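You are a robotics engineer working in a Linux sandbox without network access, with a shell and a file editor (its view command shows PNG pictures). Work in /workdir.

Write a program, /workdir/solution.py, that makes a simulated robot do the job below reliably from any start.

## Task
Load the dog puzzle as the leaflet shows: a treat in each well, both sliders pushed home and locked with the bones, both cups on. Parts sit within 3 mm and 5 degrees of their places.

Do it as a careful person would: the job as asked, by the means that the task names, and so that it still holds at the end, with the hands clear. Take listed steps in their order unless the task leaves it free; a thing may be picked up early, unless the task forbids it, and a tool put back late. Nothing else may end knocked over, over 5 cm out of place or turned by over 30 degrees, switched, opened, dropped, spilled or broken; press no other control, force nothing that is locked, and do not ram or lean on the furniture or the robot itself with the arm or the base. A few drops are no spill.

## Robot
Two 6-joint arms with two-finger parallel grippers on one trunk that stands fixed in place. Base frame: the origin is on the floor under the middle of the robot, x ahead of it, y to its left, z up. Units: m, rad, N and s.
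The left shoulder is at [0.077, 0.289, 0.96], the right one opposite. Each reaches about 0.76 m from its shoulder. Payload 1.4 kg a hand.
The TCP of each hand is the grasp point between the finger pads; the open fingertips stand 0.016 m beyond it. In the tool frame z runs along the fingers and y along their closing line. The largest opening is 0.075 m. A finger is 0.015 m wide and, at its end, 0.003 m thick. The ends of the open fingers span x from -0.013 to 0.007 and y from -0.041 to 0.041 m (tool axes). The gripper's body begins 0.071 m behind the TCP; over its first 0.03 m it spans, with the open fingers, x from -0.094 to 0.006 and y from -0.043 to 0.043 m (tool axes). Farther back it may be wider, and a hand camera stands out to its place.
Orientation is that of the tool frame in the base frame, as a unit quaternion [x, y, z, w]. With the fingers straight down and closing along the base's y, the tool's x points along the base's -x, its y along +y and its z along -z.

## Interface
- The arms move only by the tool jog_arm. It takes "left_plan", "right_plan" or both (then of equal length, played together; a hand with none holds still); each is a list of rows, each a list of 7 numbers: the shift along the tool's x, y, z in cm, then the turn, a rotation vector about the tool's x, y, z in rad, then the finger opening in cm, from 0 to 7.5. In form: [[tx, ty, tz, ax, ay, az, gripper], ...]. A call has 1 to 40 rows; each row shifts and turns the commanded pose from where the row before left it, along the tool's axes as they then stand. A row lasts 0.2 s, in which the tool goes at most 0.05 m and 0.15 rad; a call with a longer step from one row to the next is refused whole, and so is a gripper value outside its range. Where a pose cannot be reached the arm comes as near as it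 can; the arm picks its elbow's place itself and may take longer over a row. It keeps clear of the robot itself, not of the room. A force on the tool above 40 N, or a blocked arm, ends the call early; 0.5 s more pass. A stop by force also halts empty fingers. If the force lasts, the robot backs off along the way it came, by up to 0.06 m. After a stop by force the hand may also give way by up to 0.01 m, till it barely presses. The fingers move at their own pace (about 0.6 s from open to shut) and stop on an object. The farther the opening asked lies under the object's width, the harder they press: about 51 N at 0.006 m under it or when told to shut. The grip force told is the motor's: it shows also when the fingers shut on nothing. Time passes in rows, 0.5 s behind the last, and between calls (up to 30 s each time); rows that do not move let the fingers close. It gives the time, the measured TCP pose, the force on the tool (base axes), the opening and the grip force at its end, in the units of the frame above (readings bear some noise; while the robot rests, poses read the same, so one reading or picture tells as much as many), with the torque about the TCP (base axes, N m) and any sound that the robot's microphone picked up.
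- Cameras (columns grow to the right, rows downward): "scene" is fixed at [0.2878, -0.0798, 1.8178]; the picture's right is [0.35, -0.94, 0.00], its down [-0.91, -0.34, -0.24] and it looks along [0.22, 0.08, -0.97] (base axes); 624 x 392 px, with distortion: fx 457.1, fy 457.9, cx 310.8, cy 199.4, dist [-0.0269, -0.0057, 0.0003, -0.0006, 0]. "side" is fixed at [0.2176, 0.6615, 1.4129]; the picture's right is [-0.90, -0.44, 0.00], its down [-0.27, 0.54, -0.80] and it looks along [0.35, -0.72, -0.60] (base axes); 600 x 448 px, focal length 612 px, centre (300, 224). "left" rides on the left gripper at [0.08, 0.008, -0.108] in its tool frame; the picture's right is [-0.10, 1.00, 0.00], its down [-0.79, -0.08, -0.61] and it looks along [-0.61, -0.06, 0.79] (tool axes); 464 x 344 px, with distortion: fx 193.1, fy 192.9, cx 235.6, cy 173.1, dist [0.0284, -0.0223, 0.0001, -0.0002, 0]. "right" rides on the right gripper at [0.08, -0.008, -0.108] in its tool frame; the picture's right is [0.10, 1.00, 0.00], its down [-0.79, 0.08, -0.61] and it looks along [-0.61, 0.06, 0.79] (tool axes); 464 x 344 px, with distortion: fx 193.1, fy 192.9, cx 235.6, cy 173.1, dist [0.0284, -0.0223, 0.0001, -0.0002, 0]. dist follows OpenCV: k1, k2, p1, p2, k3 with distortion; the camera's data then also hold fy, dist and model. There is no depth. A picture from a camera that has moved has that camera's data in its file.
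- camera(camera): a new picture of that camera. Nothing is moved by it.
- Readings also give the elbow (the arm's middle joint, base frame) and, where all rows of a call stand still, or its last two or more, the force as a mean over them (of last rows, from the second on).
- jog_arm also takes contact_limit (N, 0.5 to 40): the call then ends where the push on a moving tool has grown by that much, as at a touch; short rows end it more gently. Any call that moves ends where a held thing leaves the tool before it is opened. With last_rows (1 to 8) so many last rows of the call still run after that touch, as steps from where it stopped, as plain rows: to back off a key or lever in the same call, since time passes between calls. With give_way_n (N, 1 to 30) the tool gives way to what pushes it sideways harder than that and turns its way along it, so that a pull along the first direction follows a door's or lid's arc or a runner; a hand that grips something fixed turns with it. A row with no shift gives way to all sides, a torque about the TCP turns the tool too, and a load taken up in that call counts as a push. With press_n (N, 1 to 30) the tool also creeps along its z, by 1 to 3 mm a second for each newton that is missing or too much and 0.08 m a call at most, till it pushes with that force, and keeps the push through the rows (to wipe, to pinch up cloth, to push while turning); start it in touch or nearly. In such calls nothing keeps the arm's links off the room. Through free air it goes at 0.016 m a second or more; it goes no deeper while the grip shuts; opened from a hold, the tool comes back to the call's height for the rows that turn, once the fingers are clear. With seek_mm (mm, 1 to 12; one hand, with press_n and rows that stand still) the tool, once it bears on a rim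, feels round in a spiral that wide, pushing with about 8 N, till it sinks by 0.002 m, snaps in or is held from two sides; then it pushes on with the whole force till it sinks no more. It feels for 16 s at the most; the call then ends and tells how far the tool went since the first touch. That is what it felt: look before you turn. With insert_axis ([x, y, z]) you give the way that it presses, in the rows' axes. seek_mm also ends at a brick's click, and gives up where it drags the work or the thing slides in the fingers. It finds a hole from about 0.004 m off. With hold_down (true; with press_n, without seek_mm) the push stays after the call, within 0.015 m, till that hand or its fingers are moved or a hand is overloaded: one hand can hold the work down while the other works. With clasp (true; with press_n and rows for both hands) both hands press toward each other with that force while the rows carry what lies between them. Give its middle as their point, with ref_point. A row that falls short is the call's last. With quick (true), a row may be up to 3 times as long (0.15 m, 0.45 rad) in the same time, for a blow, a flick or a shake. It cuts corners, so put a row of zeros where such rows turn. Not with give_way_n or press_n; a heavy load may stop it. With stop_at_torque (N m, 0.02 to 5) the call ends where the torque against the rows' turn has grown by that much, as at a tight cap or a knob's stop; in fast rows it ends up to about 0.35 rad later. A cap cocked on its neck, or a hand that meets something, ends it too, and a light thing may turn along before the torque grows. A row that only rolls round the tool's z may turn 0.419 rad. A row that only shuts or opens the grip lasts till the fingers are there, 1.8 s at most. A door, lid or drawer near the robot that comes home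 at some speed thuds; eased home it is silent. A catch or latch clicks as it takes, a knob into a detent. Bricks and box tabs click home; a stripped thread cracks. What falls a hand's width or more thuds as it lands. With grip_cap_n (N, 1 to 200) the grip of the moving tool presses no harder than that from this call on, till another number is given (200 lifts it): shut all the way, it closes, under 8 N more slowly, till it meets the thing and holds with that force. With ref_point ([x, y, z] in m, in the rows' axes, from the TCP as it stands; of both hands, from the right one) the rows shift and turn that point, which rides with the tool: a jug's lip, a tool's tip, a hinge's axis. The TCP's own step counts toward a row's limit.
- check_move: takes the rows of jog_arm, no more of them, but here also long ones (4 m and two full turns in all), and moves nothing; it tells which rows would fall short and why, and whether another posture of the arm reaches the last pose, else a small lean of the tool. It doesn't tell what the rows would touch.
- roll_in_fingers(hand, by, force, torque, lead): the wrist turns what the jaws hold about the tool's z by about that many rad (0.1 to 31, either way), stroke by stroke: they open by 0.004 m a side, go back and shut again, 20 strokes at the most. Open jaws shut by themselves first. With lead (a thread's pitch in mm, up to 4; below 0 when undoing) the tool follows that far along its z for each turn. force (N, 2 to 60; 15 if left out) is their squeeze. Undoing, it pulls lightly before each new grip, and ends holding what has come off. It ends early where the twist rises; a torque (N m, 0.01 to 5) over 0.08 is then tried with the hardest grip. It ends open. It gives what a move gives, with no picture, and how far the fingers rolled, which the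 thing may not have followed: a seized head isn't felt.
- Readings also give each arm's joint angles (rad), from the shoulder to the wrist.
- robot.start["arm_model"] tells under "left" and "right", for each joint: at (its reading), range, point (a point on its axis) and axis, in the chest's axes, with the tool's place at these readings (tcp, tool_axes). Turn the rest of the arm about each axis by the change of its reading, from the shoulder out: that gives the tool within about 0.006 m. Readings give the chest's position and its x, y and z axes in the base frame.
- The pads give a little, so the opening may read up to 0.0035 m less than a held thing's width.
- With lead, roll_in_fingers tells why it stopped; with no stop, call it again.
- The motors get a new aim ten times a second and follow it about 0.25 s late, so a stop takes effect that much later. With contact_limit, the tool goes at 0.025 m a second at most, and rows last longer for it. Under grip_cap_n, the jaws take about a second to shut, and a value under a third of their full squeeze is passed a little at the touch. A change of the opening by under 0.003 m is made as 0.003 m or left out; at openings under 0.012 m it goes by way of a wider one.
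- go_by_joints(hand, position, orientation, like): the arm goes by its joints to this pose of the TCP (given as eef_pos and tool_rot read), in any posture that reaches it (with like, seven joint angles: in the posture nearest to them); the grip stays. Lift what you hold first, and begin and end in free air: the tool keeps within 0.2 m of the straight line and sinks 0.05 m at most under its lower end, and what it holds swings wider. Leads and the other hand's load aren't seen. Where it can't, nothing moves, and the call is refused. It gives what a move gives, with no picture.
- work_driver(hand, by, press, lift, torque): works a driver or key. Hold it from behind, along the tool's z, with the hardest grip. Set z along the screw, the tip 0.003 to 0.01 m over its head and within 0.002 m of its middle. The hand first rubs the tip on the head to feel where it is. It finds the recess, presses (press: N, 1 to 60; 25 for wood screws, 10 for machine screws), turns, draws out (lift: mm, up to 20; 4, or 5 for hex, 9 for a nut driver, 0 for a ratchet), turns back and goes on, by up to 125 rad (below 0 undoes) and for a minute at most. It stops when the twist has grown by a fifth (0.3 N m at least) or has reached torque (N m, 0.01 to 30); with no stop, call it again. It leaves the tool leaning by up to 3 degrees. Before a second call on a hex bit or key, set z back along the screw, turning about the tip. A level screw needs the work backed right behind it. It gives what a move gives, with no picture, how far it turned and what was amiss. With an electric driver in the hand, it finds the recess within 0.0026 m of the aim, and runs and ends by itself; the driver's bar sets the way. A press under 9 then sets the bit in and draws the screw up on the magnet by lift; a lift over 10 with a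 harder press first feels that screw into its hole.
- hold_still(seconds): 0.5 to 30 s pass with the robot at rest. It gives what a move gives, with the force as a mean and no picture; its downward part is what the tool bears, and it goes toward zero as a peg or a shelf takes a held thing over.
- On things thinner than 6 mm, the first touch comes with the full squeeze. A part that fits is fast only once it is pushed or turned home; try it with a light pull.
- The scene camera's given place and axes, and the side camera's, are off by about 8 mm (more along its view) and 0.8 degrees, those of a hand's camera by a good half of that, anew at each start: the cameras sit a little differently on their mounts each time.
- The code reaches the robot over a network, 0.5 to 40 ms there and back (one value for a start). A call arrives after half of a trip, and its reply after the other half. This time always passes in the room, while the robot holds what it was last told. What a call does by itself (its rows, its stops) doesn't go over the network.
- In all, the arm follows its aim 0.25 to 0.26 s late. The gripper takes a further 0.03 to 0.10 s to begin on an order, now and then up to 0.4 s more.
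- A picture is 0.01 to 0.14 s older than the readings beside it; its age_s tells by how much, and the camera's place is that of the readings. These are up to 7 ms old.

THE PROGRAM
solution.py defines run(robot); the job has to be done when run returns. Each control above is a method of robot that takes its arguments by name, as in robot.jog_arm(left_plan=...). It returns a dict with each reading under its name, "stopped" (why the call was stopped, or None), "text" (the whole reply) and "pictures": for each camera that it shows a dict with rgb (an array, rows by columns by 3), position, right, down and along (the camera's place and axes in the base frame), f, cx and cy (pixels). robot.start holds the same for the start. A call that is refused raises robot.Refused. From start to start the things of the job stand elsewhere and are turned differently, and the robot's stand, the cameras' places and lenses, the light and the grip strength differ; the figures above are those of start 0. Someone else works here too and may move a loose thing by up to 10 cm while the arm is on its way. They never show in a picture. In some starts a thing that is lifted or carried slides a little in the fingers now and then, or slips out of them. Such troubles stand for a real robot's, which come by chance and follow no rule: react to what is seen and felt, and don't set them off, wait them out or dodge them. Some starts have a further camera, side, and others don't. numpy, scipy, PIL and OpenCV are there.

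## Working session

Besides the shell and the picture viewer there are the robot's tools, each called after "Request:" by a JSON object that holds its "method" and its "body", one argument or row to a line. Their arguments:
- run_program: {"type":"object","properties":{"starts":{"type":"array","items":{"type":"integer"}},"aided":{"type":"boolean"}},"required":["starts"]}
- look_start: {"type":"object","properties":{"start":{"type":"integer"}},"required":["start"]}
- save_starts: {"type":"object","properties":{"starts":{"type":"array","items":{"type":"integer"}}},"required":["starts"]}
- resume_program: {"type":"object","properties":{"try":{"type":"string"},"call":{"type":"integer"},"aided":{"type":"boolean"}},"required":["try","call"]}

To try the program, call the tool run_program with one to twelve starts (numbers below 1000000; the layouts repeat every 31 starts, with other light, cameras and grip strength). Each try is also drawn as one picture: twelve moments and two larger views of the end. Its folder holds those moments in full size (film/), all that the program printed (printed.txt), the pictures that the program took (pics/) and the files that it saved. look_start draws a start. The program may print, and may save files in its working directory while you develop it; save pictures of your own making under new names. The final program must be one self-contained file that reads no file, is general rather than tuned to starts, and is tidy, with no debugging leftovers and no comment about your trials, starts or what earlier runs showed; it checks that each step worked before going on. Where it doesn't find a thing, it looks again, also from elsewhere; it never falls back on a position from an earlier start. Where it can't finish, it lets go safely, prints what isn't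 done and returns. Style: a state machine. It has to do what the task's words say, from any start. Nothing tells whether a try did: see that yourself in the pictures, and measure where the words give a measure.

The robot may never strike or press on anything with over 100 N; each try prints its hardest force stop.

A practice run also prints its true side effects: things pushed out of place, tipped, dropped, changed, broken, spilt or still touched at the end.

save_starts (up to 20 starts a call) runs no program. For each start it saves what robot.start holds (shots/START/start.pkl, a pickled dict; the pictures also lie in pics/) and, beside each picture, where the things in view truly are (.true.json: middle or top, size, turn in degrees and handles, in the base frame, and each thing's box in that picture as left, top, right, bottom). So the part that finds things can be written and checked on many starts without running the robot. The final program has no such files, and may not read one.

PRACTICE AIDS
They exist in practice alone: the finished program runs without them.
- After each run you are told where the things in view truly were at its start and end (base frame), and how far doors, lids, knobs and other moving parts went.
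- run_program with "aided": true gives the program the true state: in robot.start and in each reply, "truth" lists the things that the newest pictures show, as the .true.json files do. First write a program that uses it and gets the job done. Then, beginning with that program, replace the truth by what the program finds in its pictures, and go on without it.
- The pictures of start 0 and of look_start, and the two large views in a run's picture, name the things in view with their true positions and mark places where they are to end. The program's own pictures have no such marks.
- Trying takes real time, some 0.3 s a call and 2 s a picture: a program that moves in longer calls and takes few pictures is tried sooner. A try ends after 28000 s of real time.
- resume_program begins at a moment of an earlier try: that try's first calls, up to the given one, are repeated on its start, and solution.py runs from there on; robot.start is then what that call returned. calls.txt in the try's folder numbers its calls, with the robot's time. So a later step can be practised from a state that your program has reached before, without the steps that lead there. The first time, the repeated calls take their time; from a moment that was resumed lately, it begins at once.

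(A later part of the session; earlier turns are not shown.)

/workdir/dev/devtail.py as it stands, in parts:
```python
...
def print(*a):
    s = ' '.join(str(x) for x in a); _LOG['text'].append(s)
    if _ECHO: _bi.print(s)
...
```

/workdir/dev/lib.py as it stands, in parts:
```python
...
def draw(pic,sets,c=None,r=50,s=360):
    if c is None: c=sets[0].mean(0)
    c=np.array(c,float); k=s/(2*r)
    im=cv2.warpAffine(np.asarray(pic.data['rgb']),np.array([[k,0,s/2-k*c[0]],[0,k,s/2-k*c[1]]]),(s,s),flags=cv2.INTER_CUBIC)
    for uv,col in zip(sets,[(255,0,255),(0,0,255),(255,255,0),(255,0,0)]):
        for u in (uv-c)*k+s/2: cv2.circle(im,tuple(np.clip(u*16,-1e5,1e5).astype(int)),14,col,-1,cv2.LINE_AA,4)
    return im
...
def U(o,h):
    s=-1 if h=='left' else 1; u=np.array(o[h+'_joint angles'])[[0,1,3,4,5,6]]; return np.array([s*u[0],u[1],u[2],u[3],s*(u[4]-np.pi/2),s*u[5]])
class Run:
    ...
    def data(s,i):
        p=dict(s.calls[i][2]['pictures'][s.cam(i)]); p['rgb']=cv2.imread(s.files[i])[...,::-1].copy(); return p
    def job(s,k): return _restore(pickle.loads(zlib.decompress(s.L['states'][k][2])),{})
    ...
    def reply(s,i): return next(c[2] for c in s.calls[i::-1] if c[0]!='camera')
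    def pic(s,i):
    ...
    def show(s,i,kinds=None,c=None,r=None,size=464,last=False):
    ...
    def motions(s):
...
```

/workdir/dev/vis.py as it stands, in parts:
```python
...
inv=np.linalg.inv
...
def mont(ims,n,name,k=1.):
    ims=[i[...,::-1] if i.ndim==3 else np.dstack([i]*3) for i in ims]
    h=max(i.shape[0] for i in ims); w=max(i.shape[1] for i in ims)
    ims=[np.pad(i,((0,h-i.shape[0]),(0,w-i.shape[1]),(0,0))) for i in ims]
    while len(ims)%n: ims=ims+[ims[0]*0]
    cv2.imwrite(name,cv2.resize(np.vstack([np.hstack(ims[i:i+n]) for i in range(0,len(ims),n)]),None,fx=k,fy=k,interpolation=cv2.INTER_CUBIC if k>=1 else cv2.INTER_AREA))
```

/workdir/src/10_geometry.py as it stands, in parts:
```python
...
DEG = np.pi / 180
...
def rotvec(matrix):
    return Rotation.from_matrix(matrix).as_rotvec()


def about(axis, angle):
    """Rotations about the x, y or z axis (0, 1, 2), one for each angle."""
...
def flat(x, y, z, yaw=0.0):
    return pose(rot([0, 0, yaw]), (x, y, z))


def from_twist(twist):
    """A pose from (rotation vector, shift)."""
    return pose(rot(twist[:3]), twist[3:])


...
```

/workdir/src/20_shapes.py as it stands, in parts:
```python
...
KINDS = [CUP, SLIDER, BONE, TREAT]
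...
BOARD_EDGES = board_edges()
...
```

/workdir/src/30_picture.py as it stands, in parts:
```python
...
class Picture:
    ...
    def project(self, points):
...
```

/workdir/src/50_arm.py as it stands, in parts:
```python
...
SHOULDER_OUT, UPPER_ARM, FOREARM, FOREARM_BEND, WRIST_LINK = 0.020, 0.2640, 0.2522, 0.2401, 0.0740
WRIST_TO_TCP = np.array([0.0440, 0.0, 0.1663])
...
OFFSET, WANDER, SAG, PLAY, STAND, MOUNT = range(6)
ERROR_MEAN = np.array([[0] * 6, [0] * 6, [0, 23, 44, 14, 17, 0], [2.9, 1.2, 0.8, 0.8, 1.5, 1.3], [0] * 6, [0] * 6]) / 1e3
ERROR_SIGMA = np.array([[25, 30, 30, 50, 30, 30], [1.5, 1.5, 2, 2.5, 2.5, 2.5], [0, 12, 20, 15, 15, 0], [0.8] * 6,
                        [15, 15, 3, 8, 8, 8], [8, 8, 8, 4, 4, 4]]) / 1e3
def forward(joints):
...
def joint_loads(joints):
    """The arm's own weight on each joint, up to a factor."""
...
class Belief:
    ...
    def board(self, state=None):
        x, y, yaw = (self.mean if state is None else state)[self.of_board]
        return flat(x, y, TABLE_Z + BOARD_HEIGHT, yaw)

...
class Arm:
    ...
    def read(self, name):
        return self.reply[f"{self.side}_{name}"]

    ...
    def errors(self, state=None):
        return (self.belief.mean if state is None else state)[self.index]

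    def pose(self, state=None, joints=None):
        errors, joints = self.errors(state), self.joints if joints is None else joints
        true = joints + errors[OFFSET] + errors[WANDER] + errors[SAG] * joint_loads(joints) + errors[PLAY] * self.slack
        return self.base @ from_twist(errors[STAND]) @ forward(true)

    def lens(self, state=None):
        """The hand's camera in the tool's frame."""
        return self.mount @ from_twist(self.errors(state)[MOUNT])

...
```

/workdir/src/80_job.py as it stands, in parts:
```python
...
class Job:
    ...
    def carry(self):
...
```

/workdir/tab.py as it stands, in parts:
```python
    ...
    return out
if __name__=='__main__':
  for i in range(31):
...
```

```bash
cd /workdir/dev && cat vis.py | head -30; cat > b2.py <<'E'
from lib import *
R=Run('008_start27')
def board_overlay(i):
    p=R.pic(i); F=[f for f in R.fits if f[0]==i and f[1]=='board']; im=R.show(i)
    f=max(F,key=lambda f:f[4])
    for u in p.project(carry(f[3],BOARD_EDGES[::2,:3])): cv2.circle(im,tuple(np.clip(u*16,-1e5,1e5).astype(int)),8,(255,255,0),-1,cv2.LINE_AA,4)
    print(i,[(f[4],round(f[5],2)) for f in F]); return im
mont([board_overlay(i) for i in (104,106,108,111,49,53)],3)
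for i in range(102,114):
    n,k,o=R.calls[i]
    if n!='camera': print(i,n,U(o,'left')*1000,o['left_eef_pos'],o['left_force'],[x for x in o if 'reach' in x or 'clear' in x], o['stopped'])
for m in R.motions():
    if 100<m[0]<112: print(m[0],'aim',m[2][-1]*1000,'lag',(m[2][-1]-m[4])*1000)
E
python3 b2.py
```

```text
import numpy as np, cv2, pickle
from scipy.spatial.transform import Rotation as Rot
from scipy.optimize import least_squares
from scipy import ndimage as ni
def pose(R,p):
    T=np.eye(4); T[:3,:3]=R; T[:3,3]=p; return T
def rv(v): return cv2.Rodrigues(np.array(v,float))[0]
def logR(R): return Rot.from_matrix(R).as_rotvec()
inv=np.linalg.inv
def camT(p):
    R=np.c_[p['right'],p['down'],p['along']]; u,_,v=np.linalg.svd(R); return pose(u@v,p['position'])
def projc(p,Q):
    x=Q[...,0]/Q[...,2]; y=Q[...,1]/Q[...,2]
    k1,k2,p1,p2,k3=p.get('dist',np.zeros(5)); r=np.minimum(x*x+y*y,2.8); s=1+k1*r+k2*r*r+k3*r**3
    return np.stack([(x*s+2*p1*x*y+p2*(r+2*x*x))*p['f']+p['cx'],(y*s+p1*(r+2*y*y)+2*p2*x*y)*p.get('fy',p['f'])+p['cy']],-1)
def ap(T,P): return P@T[:3,:3].T+T[:3,3]
def pics(run):
    L=pickle.load(open(run+'/log.pkl','rb')); out=[]; last=None
    for t,c,o in L:
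        if t.startswith('pic'):
            n=list(o['pictures'])[0]; p=dict(o['pictures'][n]); p['name']=n; p['tag']=t; p['state']=last; p['cmd']=c; p['truth']=o.get('truth'); out.append(p)
        else: last=o
    return out
def mont(ims,n,name,k=1.):
    ims=[i[...,::-1] if i.ndim==3 else np.dstack([i]*3) for i in ims]
    h=max(i.shape[0] for i in ims); w=max(i.shape[1] for i in ims)
    ims=[np.pad(i,((0,h-i.shape[0]),(0,w-i.shape[1]),(0,0))) for i in ims]
    while len(ims)%n: ims=ims+[ims[0]*0]
    cv2.imwrite(name,cv2.resize(np.vstack([np.hstack(ims[i:i+n]) for i in range(0,len(ims),n)]),None,fx=k,fy=k,interpolation=cv2.INTER_CUBIC if k>=1 else cv2.INTER_AREA))
104 [(343, 0.86)]
106 [(84, 0.22), (315, 0.8), (98, 0.24), (317, 0.8)]
108 [(294, 0.73)]
111 [(91, 0.24), (288, 0.75), (86, 0.22), (283, 0.74)]
49 [(443, 0.92)]
53 [(440, 0.91)]Traceback (most recent call last):
  File "/workdir/dev/b2.py", line 8, in <module>
    mont([board_overlay(i) for i in (104,106,108,111,49,53)],3)
    ~~~~^^^^^^^^^^^^^^^^^^^^^^^^^^^^^^^^^^^^^^^^^^^^^^^^^^^^^^^
TypeError: mont() missing 1 required positional argument: 'name'
```

View /workdir/v/a.png

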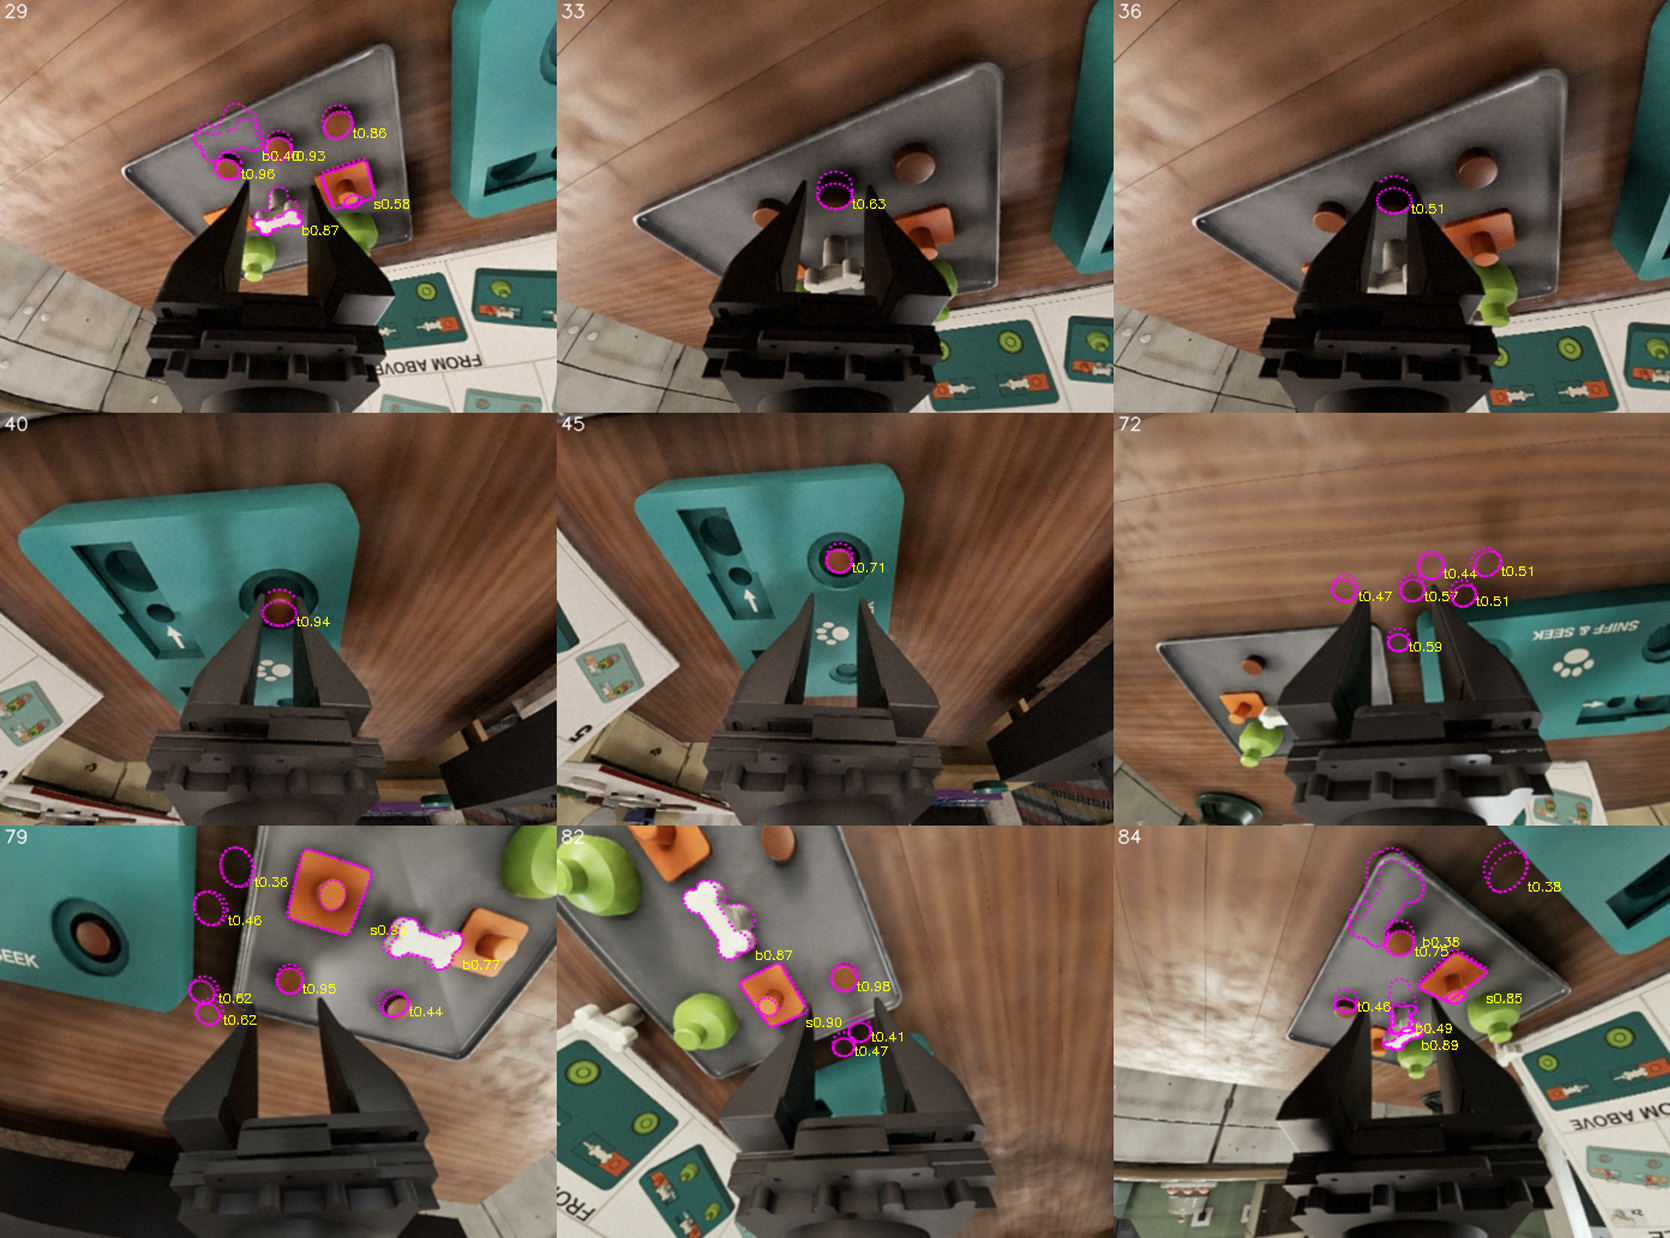

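```bash
cd /workdir/dev && sed -i "s/^def mont(ims,n,name,k=1.):/def mont(ims,n,name='\/workdir\/v\/a.png',k=1.):/" vis.py && python3 b2.py
```

```text
104 [(343, 0.86)]
106 [(84, 0.22), (315, 0.8), (98, 0.24), (317, 0.8)]
108 [(294, 0.73)]
111 [(91, 0.24), (288, 0.75), (86, 0.22), (283, 0.74)]
49 [(443, 0.92)]
53 [(440, 0.91)]
102 jog_arm [-1061.    965.   1216.    681.    -64.2  -192. ] [0.3049, -0.1324, 0.776] [1.7, -3.3, -0.1] [] None
103 jog_arm [-452.   997.   909.   958.   -54.2 -117. ] [0.5266, 0.078, 0.8364] [-1.6, 0.5, -1.0] [] None
105 jog_arm [-464.  1304.   405.  1274.   -45.2  -80. ] [0.5269, 0.0701, 0.8116] [3.4, -1.0, -1.0] [] None
107 jog_arm [-459.  1330.   382.  1306.   -45.2  -82. ] [0.5222, 0.0761, 0.8039] [-1.0, -0.2, 5.2] [] None
109 jog_arm [-468.  1117.   803.  1011.   -66.2 -106. ] [0.5233, 0.0738, 0.8045] [4.5, -2.4, 4.6] [] None
110 jog_arm [-471.  1086.   867.   946.   -73.2 -108. ] [0.526, 0.0713, 0.8041] [1.4, -0.5, 1.2] [] None
112 jog_arm [-464.  1100.   883.   915.   -64.2 -108. ] [0.5272, 0.0726, 0.7931] [-0.3, 0.6, 7.3] [] None
101 aim [-1063.35   960.14  1211.53   685.91   -69.25  -196.79] lag [-4.35 -8.86  0.53  3.91 -5.04 -6.79]
102 aim [-1063.35   960.14  1211.53   685.91   -69.25  -196.79] lag [-2.35 -4.86 -4.47  4.91 -5.04 -4.79]
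103 aim [-452.45 1005.57  897.    967.24  -51.91 -116.07] lag [ -0.45   8.57 -12.     9.24   2.29   0.93]
105 aim [-467.09 1302.58  422.39 1273.53  -45.69  -79.32] lag [-3.09 -1.42 17.39 -0.47 -0.49  0.68]
107 aim [-455.26 1396.45  359.71 1367.76  -63.23  -76.93] lag [  3.74  66.45 -22.29  61.76 -18.03   5.07]
109 aim [-469.56 1125.69  823.01  966.54  -79.   -109.37] lag [ -1.56   8.69  20.01 -44.46 -12.79  -3.37]
110 aim [-470.33 1095.69  890.19  904.81  -84.87 -114.35] lag [  0.67   9.69  23.19 -41.19 -11.66  -6.35]
```

View /workdir/v/a.png

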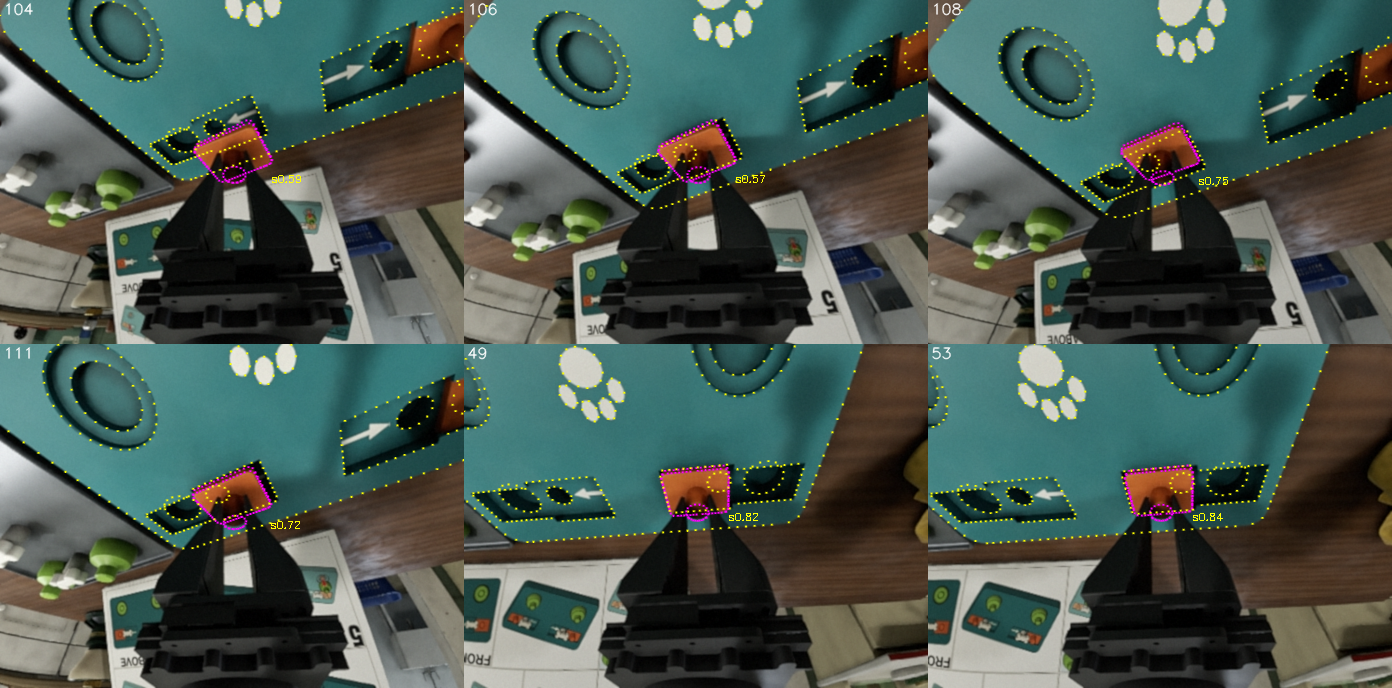

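```bash
cd /workdir/dev && cat > b3.py <<'E'
from lib import *
R=Run('008_start27')
J=R.job(26); A=J.arms[0]; B=J.belief.board()
for i in (47,49,53,104,106,108,111,113,118,120,123):
    p=R.pic(i); f=max([f for f in R.fits if f[0]==i and f[1]=='board'],key=lambda f:f[4]); q=U(R.reply(i),'left')
    vis=B@inv(f[3])@inv(A.lens()); mod=A.pose(joints=q); raw=A.base@forward(q); told=p.told@inv(A.mount)
    print(i,q*1000,'vis-model',(vis-mod)[:3,3]*1000,rotvec(vis[:3,:3]@mod[:3,:3].T)*1000,'told-raw',(told-raw)[:3,3]*1000, 'eef-raw',(R.reply(i)['left_eef_pos']-raw[:3,3])*1000,p.data.get('age_s'),R.reply(i)['left_elbow'])
print(A.errors()*1000)
E
python3 b3.py
```

```text
47 [-237.   988.   927.  1075.   -70.2 -255. ] vis-model [-0.31 -1.79  1.  ] [-0.62 -1.79 -4.67] told-raw [ 0.18 -0.42  0.77] eef-raw [ 0.32 -0.49  0.65] 0.04 [0.2939, 0.2431, 1.105]
49 [-244.  1002.  1000.   990.   -70.2 -260. ] vis-model [-0.32 -0.19  0.56] [-0.36  1.36 -0.08] told-raw [-0.02 -0.54  0.7 ] eef-raw [-0.23 -0.28  0.44] 0.033 [0.2949, 0.2409, 1.1021]
53 [-236.  1014.   991.   991.   -71.2 -262. ] vis-model [-0.79 -2.94  1.25] [ 0.72 -0.98 -4.3 ] told-raw [ 0.06 -0.44  0.97] eef-raw [ 0.26 -0.18  0.74] 0.019 [0.2972, 0.2431, 1.1]
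104 [-452.   997.   909.   958.   -54.2 -117. ] vis-model [-1.47 -0.95  0.35] [ 3.48 -1.53 -0.37] told-raw [0.3  0.36 0.39] eef-raw [ 0.17 -0.05  0.25] 0.027 [0.2771, 0.194, 1.1029]
106 [-464.  1304.   405.  1274.   -45.2  -80. ] vis-model [-7.62  2.11 -0.91] [ 2.66 -3.36  0.4 ] told-raw [ 0.1  -0.47  1.15] eef-raw [-0.08 -0.88  0.64] 0.042 [0.3051, 0.1769, 1.03]
108 [-459.  1330.   382.  1306.   -45.2  -82. ] vis-model [-7.61  0.64  0.44] [-2.77 -8.5  -3.43] told-raw [0.15 0.16 0.12] eef-raw [ 0.15 -0.12  0.01] 0.016 [0.308, 0.1781, 1.0229]
111 [-471.  1086.   867.   946.   -73.2 -108. ] vis-model [-1.34  0.3   1.45] [-1.1  -3.73  1.14] told-raw [0.43 0.29 0.87] eef-raw [ 0.61 -0.25  0.56] 0.032 [0.286, 0.1851, 1.0832]
113 [-464.  1100.   883.   915.   -64.2 -108. ] vis-model [-3.14 -2.47  2.27] [-0.53 -1.23 -6.5 ] told-raw [ 0.42 -0.18  0.48] eef-raw [ 0.19 -0.53  0.36] 0.016 [0.2881, 0.1858, 1.0799]
118 [-463.  1080.   750.  1084.   -71.2 -115. ] vis-model [-2.64 -1.01 -1.2 ] [ 4.47  1.34 -2.07] told-raw [-0.05  0.45 -0.24] eef-raw [-0.06 -0.24 -0.41] 0.031 [0.2861, 0.1869, 1.0839]
120 [-487.   918.  1124.   742.  -195.2 -473. ] vis-model [-0.48  0.54  0.38] [-1.1  -3.32  0.51] told-raw [ 0.02 -0.17  0.17] eef-raw [ 0.41 -0.13  0.1 ] 0.028 [0.263, 0.192, 1.12]
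123 [-586.  1091.   901.   812.  -228.2 -571. ] vis-model [-1.14  1.01  0.89] [-0.06 -2.57  1.06] told-raw [-0.24 -0.61  0.3 ] eef-raw [-0.47 -0.48  0.17] 0.025 [0.2721, 0.1592, 1.0819]
[[ 24.29  -7.77  -3.8   40.47  42.42  36.49]
 [ -0.    -0.     0.    -0.    -0.    -0.  ]
 [  0.    11.    46.16  11.23  10.29   0.  ]
 [  2.61   0.48   0.85   1.09   1.09   0.87]
 [ -0.98 -18.83   0.31   5.55  -0.58  -8.01]
 [ -8.63  -7.56  -2.35   4.    -1.66  -2.42]]
```

```bash
cd /workdir/dev && cat > b4.py <<'E'
from lib import *
from scipy.optimize import least_squares
def data(name,side):
    R=Run(name); out=[]; slack=np.zeros(6); last=None; M={m[0]:m for m in R.motions() if m[1]==side}
    for i,(n,k,o) in enumerate(R.calls):
        if n!='camera':
            q=U(o,side)
            if last is not None:
                slack=np.clip(slack-(q-last)/ERROR_MEAN[PLAY],-1,1)
                if i in M and len(M[i][2])>3:
                    P=M[i][2]; h=np.zeros(6); l=P[0]
                    for j in P: mv=np.abs(j-l)>.004; h=np.where(mv,np.sign(j-l),h); l=np.where(mv,j,l)
                    slack=np.where(h!=0,-h,slack)
            last=q; F=o[side+'_force']
        elif k['camera']==side:
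            f=[f for f in R.fits if f[0]==i and f[1]=='board']
            if f:
                f=max(f,key=lambda f:f[4])
                if f[4]>200 and f[5]>.6 and abs(F[2])<4: out.append((i,q,slack.copy(),f[3]))
    J=R.job(len(R.L['states'])-1); T=[t for t in R.L['start']['truth'] if 'board' in t['name']][0]
    return out,J.arms[side=='right'],flat(*T['centre'][:2],.774,T['yaw']*DEG)
def fwd(j,L):
    turn,sh,el,pi,sw,ro=j; links=[(UPPER_ARM+L[0],sh),(FOREARM+L[1],sh+el-FOREARM_BEND),(WRIST_LINK+L[2],sh+el+pi)]
    out=SHOULDER_OUT+sum(l*np.sin(a) for l,a in links); up=sum(l*np.cos(a) for l,a in links)
    m=about(2,turn)@about(1,sh+el+pi)@about(0,sw)@about(2,ro)
    return pose(m,np.array([out*np.cos(turn),out*np.sin(turn),up])+m@WRIST_TO_TCP)
def solve(D,A,B,extra,verbose=False):
    sig=np.r_[ERROR_SIGMA[[OFFSET,SAG,PLAY,STAND,MOUNT]].ravel()*np.r_[np.full(6,2),np.ones(24)]+1e-7,extra]; mean=np.r_[ERROR_MEAN[[OFFSET,SAG,PLAY,STAND,MOUNT]].ravel(),np.zeros(len(extra))]
    def res(x,raw=False):
        e=mean+x*sig; r=[]
        for i,q,s,seen in D:
            t=q+e[:6]+e[6:12]*joint_loads(q)+e[12:18]*s+e[33:39]*(q-(0,.7,1.3,.8,0,0))
            T=A.base@from_twist(e[18:24])@fwd(t,e[30:33]); V=B@inv(seen)@inv(A.mount@from_twist(e[24:30]))
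            r.append(np.r_[rotvec(V[:3,:3]@T[:3,:3].T),(V-T)[:3,3]])
        r=np.array(r)
        return r if raw else np.r_[(r/np.repeat([.002,.0007],3)).ravel(),x]
    s=least_squares(res,np.zeros(len(sig))); r=res(s.x,True)*1000; e=(mean+s.x*sig)*1000
    print(' rms',np.sqrt((r**2).mean(0)),'cost',round(s.cost),'off',e[:6],'sag',e[7:11],'stand',e[18:24],'L',e[30:33],'scale',e[33:39])
    if verbose:
        for d,x in zip(D,r): print(d[0],d[1],x)
if __name__=='__main__':
  np.set_printoptions(precision=1)
  for name,side in (('008_start27','left'),('008_start27','right'),('008_start4','left')):
    D,A,B=data(name,side); print(name,side,len(D),'elbow',np.round(np.percentile([d[1][2] for d in D],[0,10,50,90,100]),2))
    z=1e-7
    for extra in ([z]*9,[.004]*3+[z]*6,[z]*3+[.03]*6): solve(D,A,B,np.array(extra))
E
python3 b4.py
```

```text
008_start27 left 38 elbow [0.4 0.7 1.  1.4 1.9]
 rms [2.3 2.4 1.6 1.4 1.2 0.6] cost 218 off [ 15.   -7.5 -16.7  51.5  41.7  34.1] sag [ 12.5  40.9   7.  -18.3] stand [ -1.8 -19.3   0.1   9.3  -0.3 -14.4] L [-0. -0.  0.] scale [-0. -0. -0.  0.  0. -0.]
 rms [2.1 2.2 1.4 0.9 0.6 0.5] cost 123 off [13.8  1.3 -8.6 42.4 42.8 33. ] sag [ 10.7   8.9  11.  -18.9] stand [  0.7 -15.1   0.   15.7  -2.3  -5.5] L [-5.6 -4.7  2.4] scale [-0.  0.  0. -0.  0.  0.]
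 rms [2.3 2.3 2.4 1.1 0.8 0.5] cost 166 off [ 9.4  7.8 -0.9 39.2 42.2 32.9] sag [-0.3 12.3 -0.2 -4.5] stand [ -0.4 -17.6   0.    8.9   0.6 -10.5] L [-0. -0.  0.] scale [-11.4  -8.6 -14.   -6.3   7.2   0.1]
008_start27 right 20 elbow [0.6 0.8 1.  1.4 2. ]
 rms [2.7 4.3 1.9 0.9 1.2 1.1] cost 163 off [-15.1  12.6 -23.8   3.1 -51.6  66.7] sag [  8.6  66.8 -23.2   1.4] stand [ -2.1 -28.1  -0.1   0.2  -1.8 -11.8] L [-0. -0. -0.] scale [-0. -0. -0. -0.  0.  0.]
 rms [2.5 3.8 2.  0.6 0.7 1. ] cost 114 off [-13.   33.3 -26.3  -4.5 -51.4  68.8] sag [ -0.4  47.2 -23.8  10. ] stand [ -4.1 -26.4  -0.    3.4  -0.4  -8.5] L [-2.5 -3.9 -9.7] scale [-0.  0. -0.  0.  0.  0.]
 rms [2.4 3.8 2.7 0.6 1.  1. ] cost 136 off [ -7.1  13.9 -20.   -5.1 -51.   68.5] sag [ 20.7  46.3 -30.1  13.5] stand [ -2.8 -26.9  -0.   -1.   -3.5  -8.7] L [-0. -0. -0.] scale [ -9.4 -20.7  -9.1  -5.    7.4   0.5]
008_start4 left 24 elbow [1.  1.4 1.7 2.  2.3]
 rms [1.8 3.4 2.  0.9 0.6 0.4] cost 103 off [ -3.3  14.2 -19.3  47.9  20.7 -30.2] sag [ 7.8 47.  -7.7 12.3] stand [ -5.8 -23.8  -0.    9.1   7.1  -6.2] L [-0. -0. -0.] scale [-0.  0.  0. -0.  0. -0.]
 rms [1.7 3.3 1.9 0.7 0.5 0.3] cost 88 off [ -3.3  12.4  -7.7  44.8  19.3 -30.2] sag [ 9.3 16.6 -7.7 14.9] stand [ -6.3 -21.1  -0.   13.1   5.7  -7.9] L [-3.2 -3.  -3.9] scale [-0. -0.  0. -0. -0. -0.]
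 rms [1.7 3.3 1.9 0.8 0.6 0.4] cost 93 off [ -5.9   8.4 -13.6  54.9  17.5 -30.7] sag [  6.1  44.1 -23.6   2.4] stand [ -8.6 -23.2  -0.    9.9   7.1  -8.6] L [-0. -0. -0.] scale [ -5.4  -2.1  -8.3 -18.3  -9.6   0. ]
```

```bash
cd /workdir/dev && python3 - <<'E'
s=open('b4.py').read()
s=s.replace("V=B@inv(seen)@","V=B@inv(pose(seen[:3,:3],seen[:3,3]*(1+e[39])))@").replace("'scale',e[33:39])","'scale',e[33:39],'S',e[39])")
s=s.replace("([z]*9,[.004]*3+[z]*6,[z]*3+[.03]*6)","([z]*9+[.03],[.004]*3+[z]*6+[.03])")
open('b4.py','w').write(s)
E
python3 b4.py; sed -n 1,40p ba.py | cut -c1-220
```

```text
008_start27 left 38 elbow [0.4 0.7 1.  1.4 1.9]
 rms [2.2 2.2 1.4 1.  0.6 0.5] cost 125 off [14.5  1.8 -8.1 42.9 42.5 33.6] sag [ 10.    6.    9.  -16.1] stand [  0.6 -14.8   0.1   7.9   0.6  -4.7] L [-0.  0.  0.] scale [-0.  0. -0.  0.  0. -0.] S 19.530733504542244
 rms [2.1 2.2 1.4 0.9 0.6 0.5] cost 121 off [13.9  1.5 -8.8 42.6 42.8 33.1] sag [ 10.7   8.2  10.9 -19. ] stand [  0.8 -15.    0.    9.8   0.   -3. ] L [-1.8 -1.1  3.5] scale [0. 0. 0. 0. 0. 0.] S 14.652420085435635
008_start27 right 20 elbow [0.6 0.8 1.  1.4 2. ]
 rms [2.5 3.9 2.  0.5 0.9 1. ] cost 123 off [-12.2  29.3 -23.3  -5.6 -52.1  69.5] sag [  2.2  47.  -20.7   2.7] stand [ -4.3 -26.4  -0.   -2.4  -6.7  -3. ] L [ 0. -0. -0.] scale [-0. -0.  0. -0.  0.  0.] S 15.459380646597724
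 rms [2.5 3.8 2.  0.6 0.7 1. ] cost 113 off [-13.   33.3 -26.3  -4.6 -51.5  68.8] sag [ -0.4  46.9 -24.    9.9] stand [ -4.2 -26.4  -0.   -0.3  -4.2  -7. ] L [-0.1 -1.6 -9.1] scale [-0. -0.  0.  0.  0.  0.] S 9.117539832648003
008_start4 left 24 elbow [1.  1.4 1.7 2.  2.3]
 rms [1.7 3.3 1.9 0.7 0.5 0.4] cost 88 off [ -2.6   8.5  -4.9  44.8  19.2 -29.5] sag [10.7 15.1 -5.8 13.3] stand [ -6.2 -20.6  -0.    9.2   6.2  -4.5] L [ 0. -0. -0.] scale [-0.  0. -0. -0. -0. -0.] S 13.972597350510426
 rms [1.6 3.3 1.9 0.7 0.5 0.4] cost 86 off [ -3.3  11.6  -6.6  45.   19.1 -30.1] sag [ 9.6 13.6 -7.7 14.8] stand [ -6.4 -20.7  -0.    7.8   6.8  -5.3] L [ 1.   0.9 -2.7] scale [-0. -0.  0.  0. -0. -0.] S 17.167927686015062
from vis import *
np.set_printoptions(linewidth=200,suppress=True,precision=2)
G0=dict(L=148,W=94,rc=14,yc=46,x0=26,x1=84,x2=137.5,w0=22.5,w1=17.5,zf=10,hx=73.5,hr=10,wx=112,wr=16.5,sx=87,sy=-47,sr=26.7,sz=5,sr2=17.5,
 py=-42.5,pa=11.3,pb=9,t1x=5.4,t1y=-21.6,t2x=14.5,t2y=-30.4,ta=4.4,tb=6.2)
def model(g):
    P=[];N=[];K=[]   # normal points to the darker side
    def ell(x,y,z,a,b,n,sg,k,a0=0,a1=2*np.pi):
        t=a0+(np.arange(n)+.5)/n*(a1-a0); P.append(np.c_[x+a*np.cos(t),y+b*np.sin(t),z+0*t]); v=np.c_[np.cos(t)/a,np.sin(t)/b,0*t]
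        N.append(sg*v/np.linalg.norm(v,axis=1)[:,None]); K.extend([k]*n)
    def ln(a,b,n,nr,k):
        t=((np.arange(n)+1)/(n+1))[:,None]; P.append(np.c_[np.array(a)*(1-t)+np.array(b)*t,np.zeros(n)]); N.append(np.tile([*nr,0.],(n,1))); K.extend([k]*n)
    g=type('g',(),g)
    ln((0,g.W),(g.L-g.rc,g.W),30,(0,1),0); ln((0,-g.W),(g.L-g.rc,-g.W),30,(0,-1),0); ln((g.L,g.rc-g.W),(g.L,g.W-g.rc),36,(1,0),0)
    ell(g.L-g.rc,g.W-g.rc,0,g.rc,g.rc,5,1,0,0,np.pi/2); ell(g.L-g.rc,g.rc-g.W,0,g.rc,g.rc,5,1,0,-np.pi/2,0)
    for s in (1,-1):
        ln((g.x0,g.yc+s*g.w0),(g.x1,g.yc+s*g.w0),20,(0,-s),1); ln((g.x1,g.yc+s*g.w1),(g.x2,g.yc+s*g.w1),20,(0,-s),1)
        ln((g.x1,g.yc+s*g.w0),(g.x1,g.yc+s*g.w1),1,(-1,0),1)
    ln((g.x0,g.yc-g.w0),(g.x0,g.yc+g.w0),16,(1,0),1); ln((g.x2,g.yc-g.w1),(g.x2,g.yc+g.w1),13,(-1,0),1)
    ell(g.hx,g.yc,-g.zf,g.hr,g.hr,24,-1,2); ell(g.wx,g.yc,-g.zf,g.wr,g.wr,32,-1,2)
    ell(g.sx,g.sy,0,g.sr,g.sr,60,-1,1); ell(g.sx,g.sy,-g.sz,g.sr2,g.sr2,36,-1,2)
    ell(0,g.py,0,g.pa,g.pb,14,1,3,-np.pi/2,np.pi/2); ell(g.t1x,g.t1y,0,g.ta,g.tb,14,1,3); ell(g.t2x,g.t2y,0,g.ta,g.tb,14,1,3)
    P=np.vstack(P);N=np.vstack(N); m=np.array([-1,1,1])
    return np.vstack([P,P*m])/1000,np.vstack([N,N*m]),np.array(K+K)
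def measure(p,T,g,R):
    P,N,K=model(g); Q=ap(T,P); c=inv(T)[:3,3]
    uv=projc(p,Q); tn=projc(p,ap(T,P+np.cross(N,[0,0,1])*1e-4))-uv; n=np.c_[tn[:,1],-tn[:,0]]; n/=np.linalg.norm(n,axis=1)[:,None]
    n*=np.sign(((projc(p,ap(T,P+N*1e-4))-uv)*n).sum(1))[:,None]
    X=(P+(c-P)*(P[:,2:]/(P[:,2:]-c[2])))*1000; x=np.abs(X[:,0]); y=np.abs(X[:,1]-g['yc'])
    vis=(K!=2)|((x>g['x0']+2)&(x<g['x2']-2)&(y<np.where(x<g['x1'],g['w0'],g['w1'])-2))|(np.hypot(x-g['sx'],X[:,1]-g['sy'])<g['sr']-2)
    H,W=p['rgb'].shape[:2]; vis&=(Q[:,2]>.03)&(uv[:,0]>4)&(uv[:,1]>4)&(uv[:,0]<W-5)&(uv[:,1]<H-5)
    s=np.arange(-R-2,R+2.01,.5); S=(uv[:,None]+n[:,None]*s[None,:,None]).astype(np.float32)
    if 'f32' not in p: p['f32']=cv2.GaussianBlur(p['rgb'].astype(np.float32),(0,0),.6)
    I=cv2.remap(p['f32'],S[...,0],S[...,1],cv2.INTER_CUBIC,borderMode=cv2.BORDER_REPLICATE)
    lum=I.mean(2); teal=(I[...,1]+I[...,2])/2-I[...,0]; rel=teal/(lum+12)
    sil=(K==0)&(((c-P)*N).sum(1)<0)
    sig=np.where(sil[:,None],teal,lum)
    d=sig[:,3:-5]-sig[:,5:-3]
    a=rel[:,:-8]; b=rel[:,8:]
    good=np.where((K==3)[:,None],(b>.12)&(a<b),np.where(sil[:,None],(a>.12)&(b<a*.7),(a>.15)&(b>.15)))
    pk=np.zeros(d.shape,bool); pk[:,1:-1]=(d[:,1:-1]>=d[:,2:])&(d[:,1:-1]>d[:,:-2])
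```

```bash
cd /workdir && cd dev && cat > b5.py <<'E'
from lib import *
R=Run('008_start27'); Q=Run('008_start4')
def z(R,i,c,r): return draw(R.pic(i),[],c,r,340)
def zk(R,i,kind,r=45):
    p=R.pic(i); K={k.name:k for k in KINDS}[kind]; f=[f for f in R.fits if f[0]==i and f[1]==kind][-1]
    im=draw(p,[],p.project(carry(f[3],np.array([[0,0,K.height/2]])))[0],r,340); cv2.putText(im,str(i),(3,14),0,.5,(255,255,255)); return im
mont([zk(R,31,'slider'),zk(R,43,'slider'),zk(R,94,'slider'),zk(R,63,'slider'),zk(R,131,'bone'),zk(R,167,'bone'),zk(R,178,'bone'),zk(R,186,'bone'),zk(R,203,'cup'),zk(R,231,'cup'),zk(R,208,'cup'),zk(R,251,'cup')],4)
E
python3 b5.py
```

```text
(no output)
```

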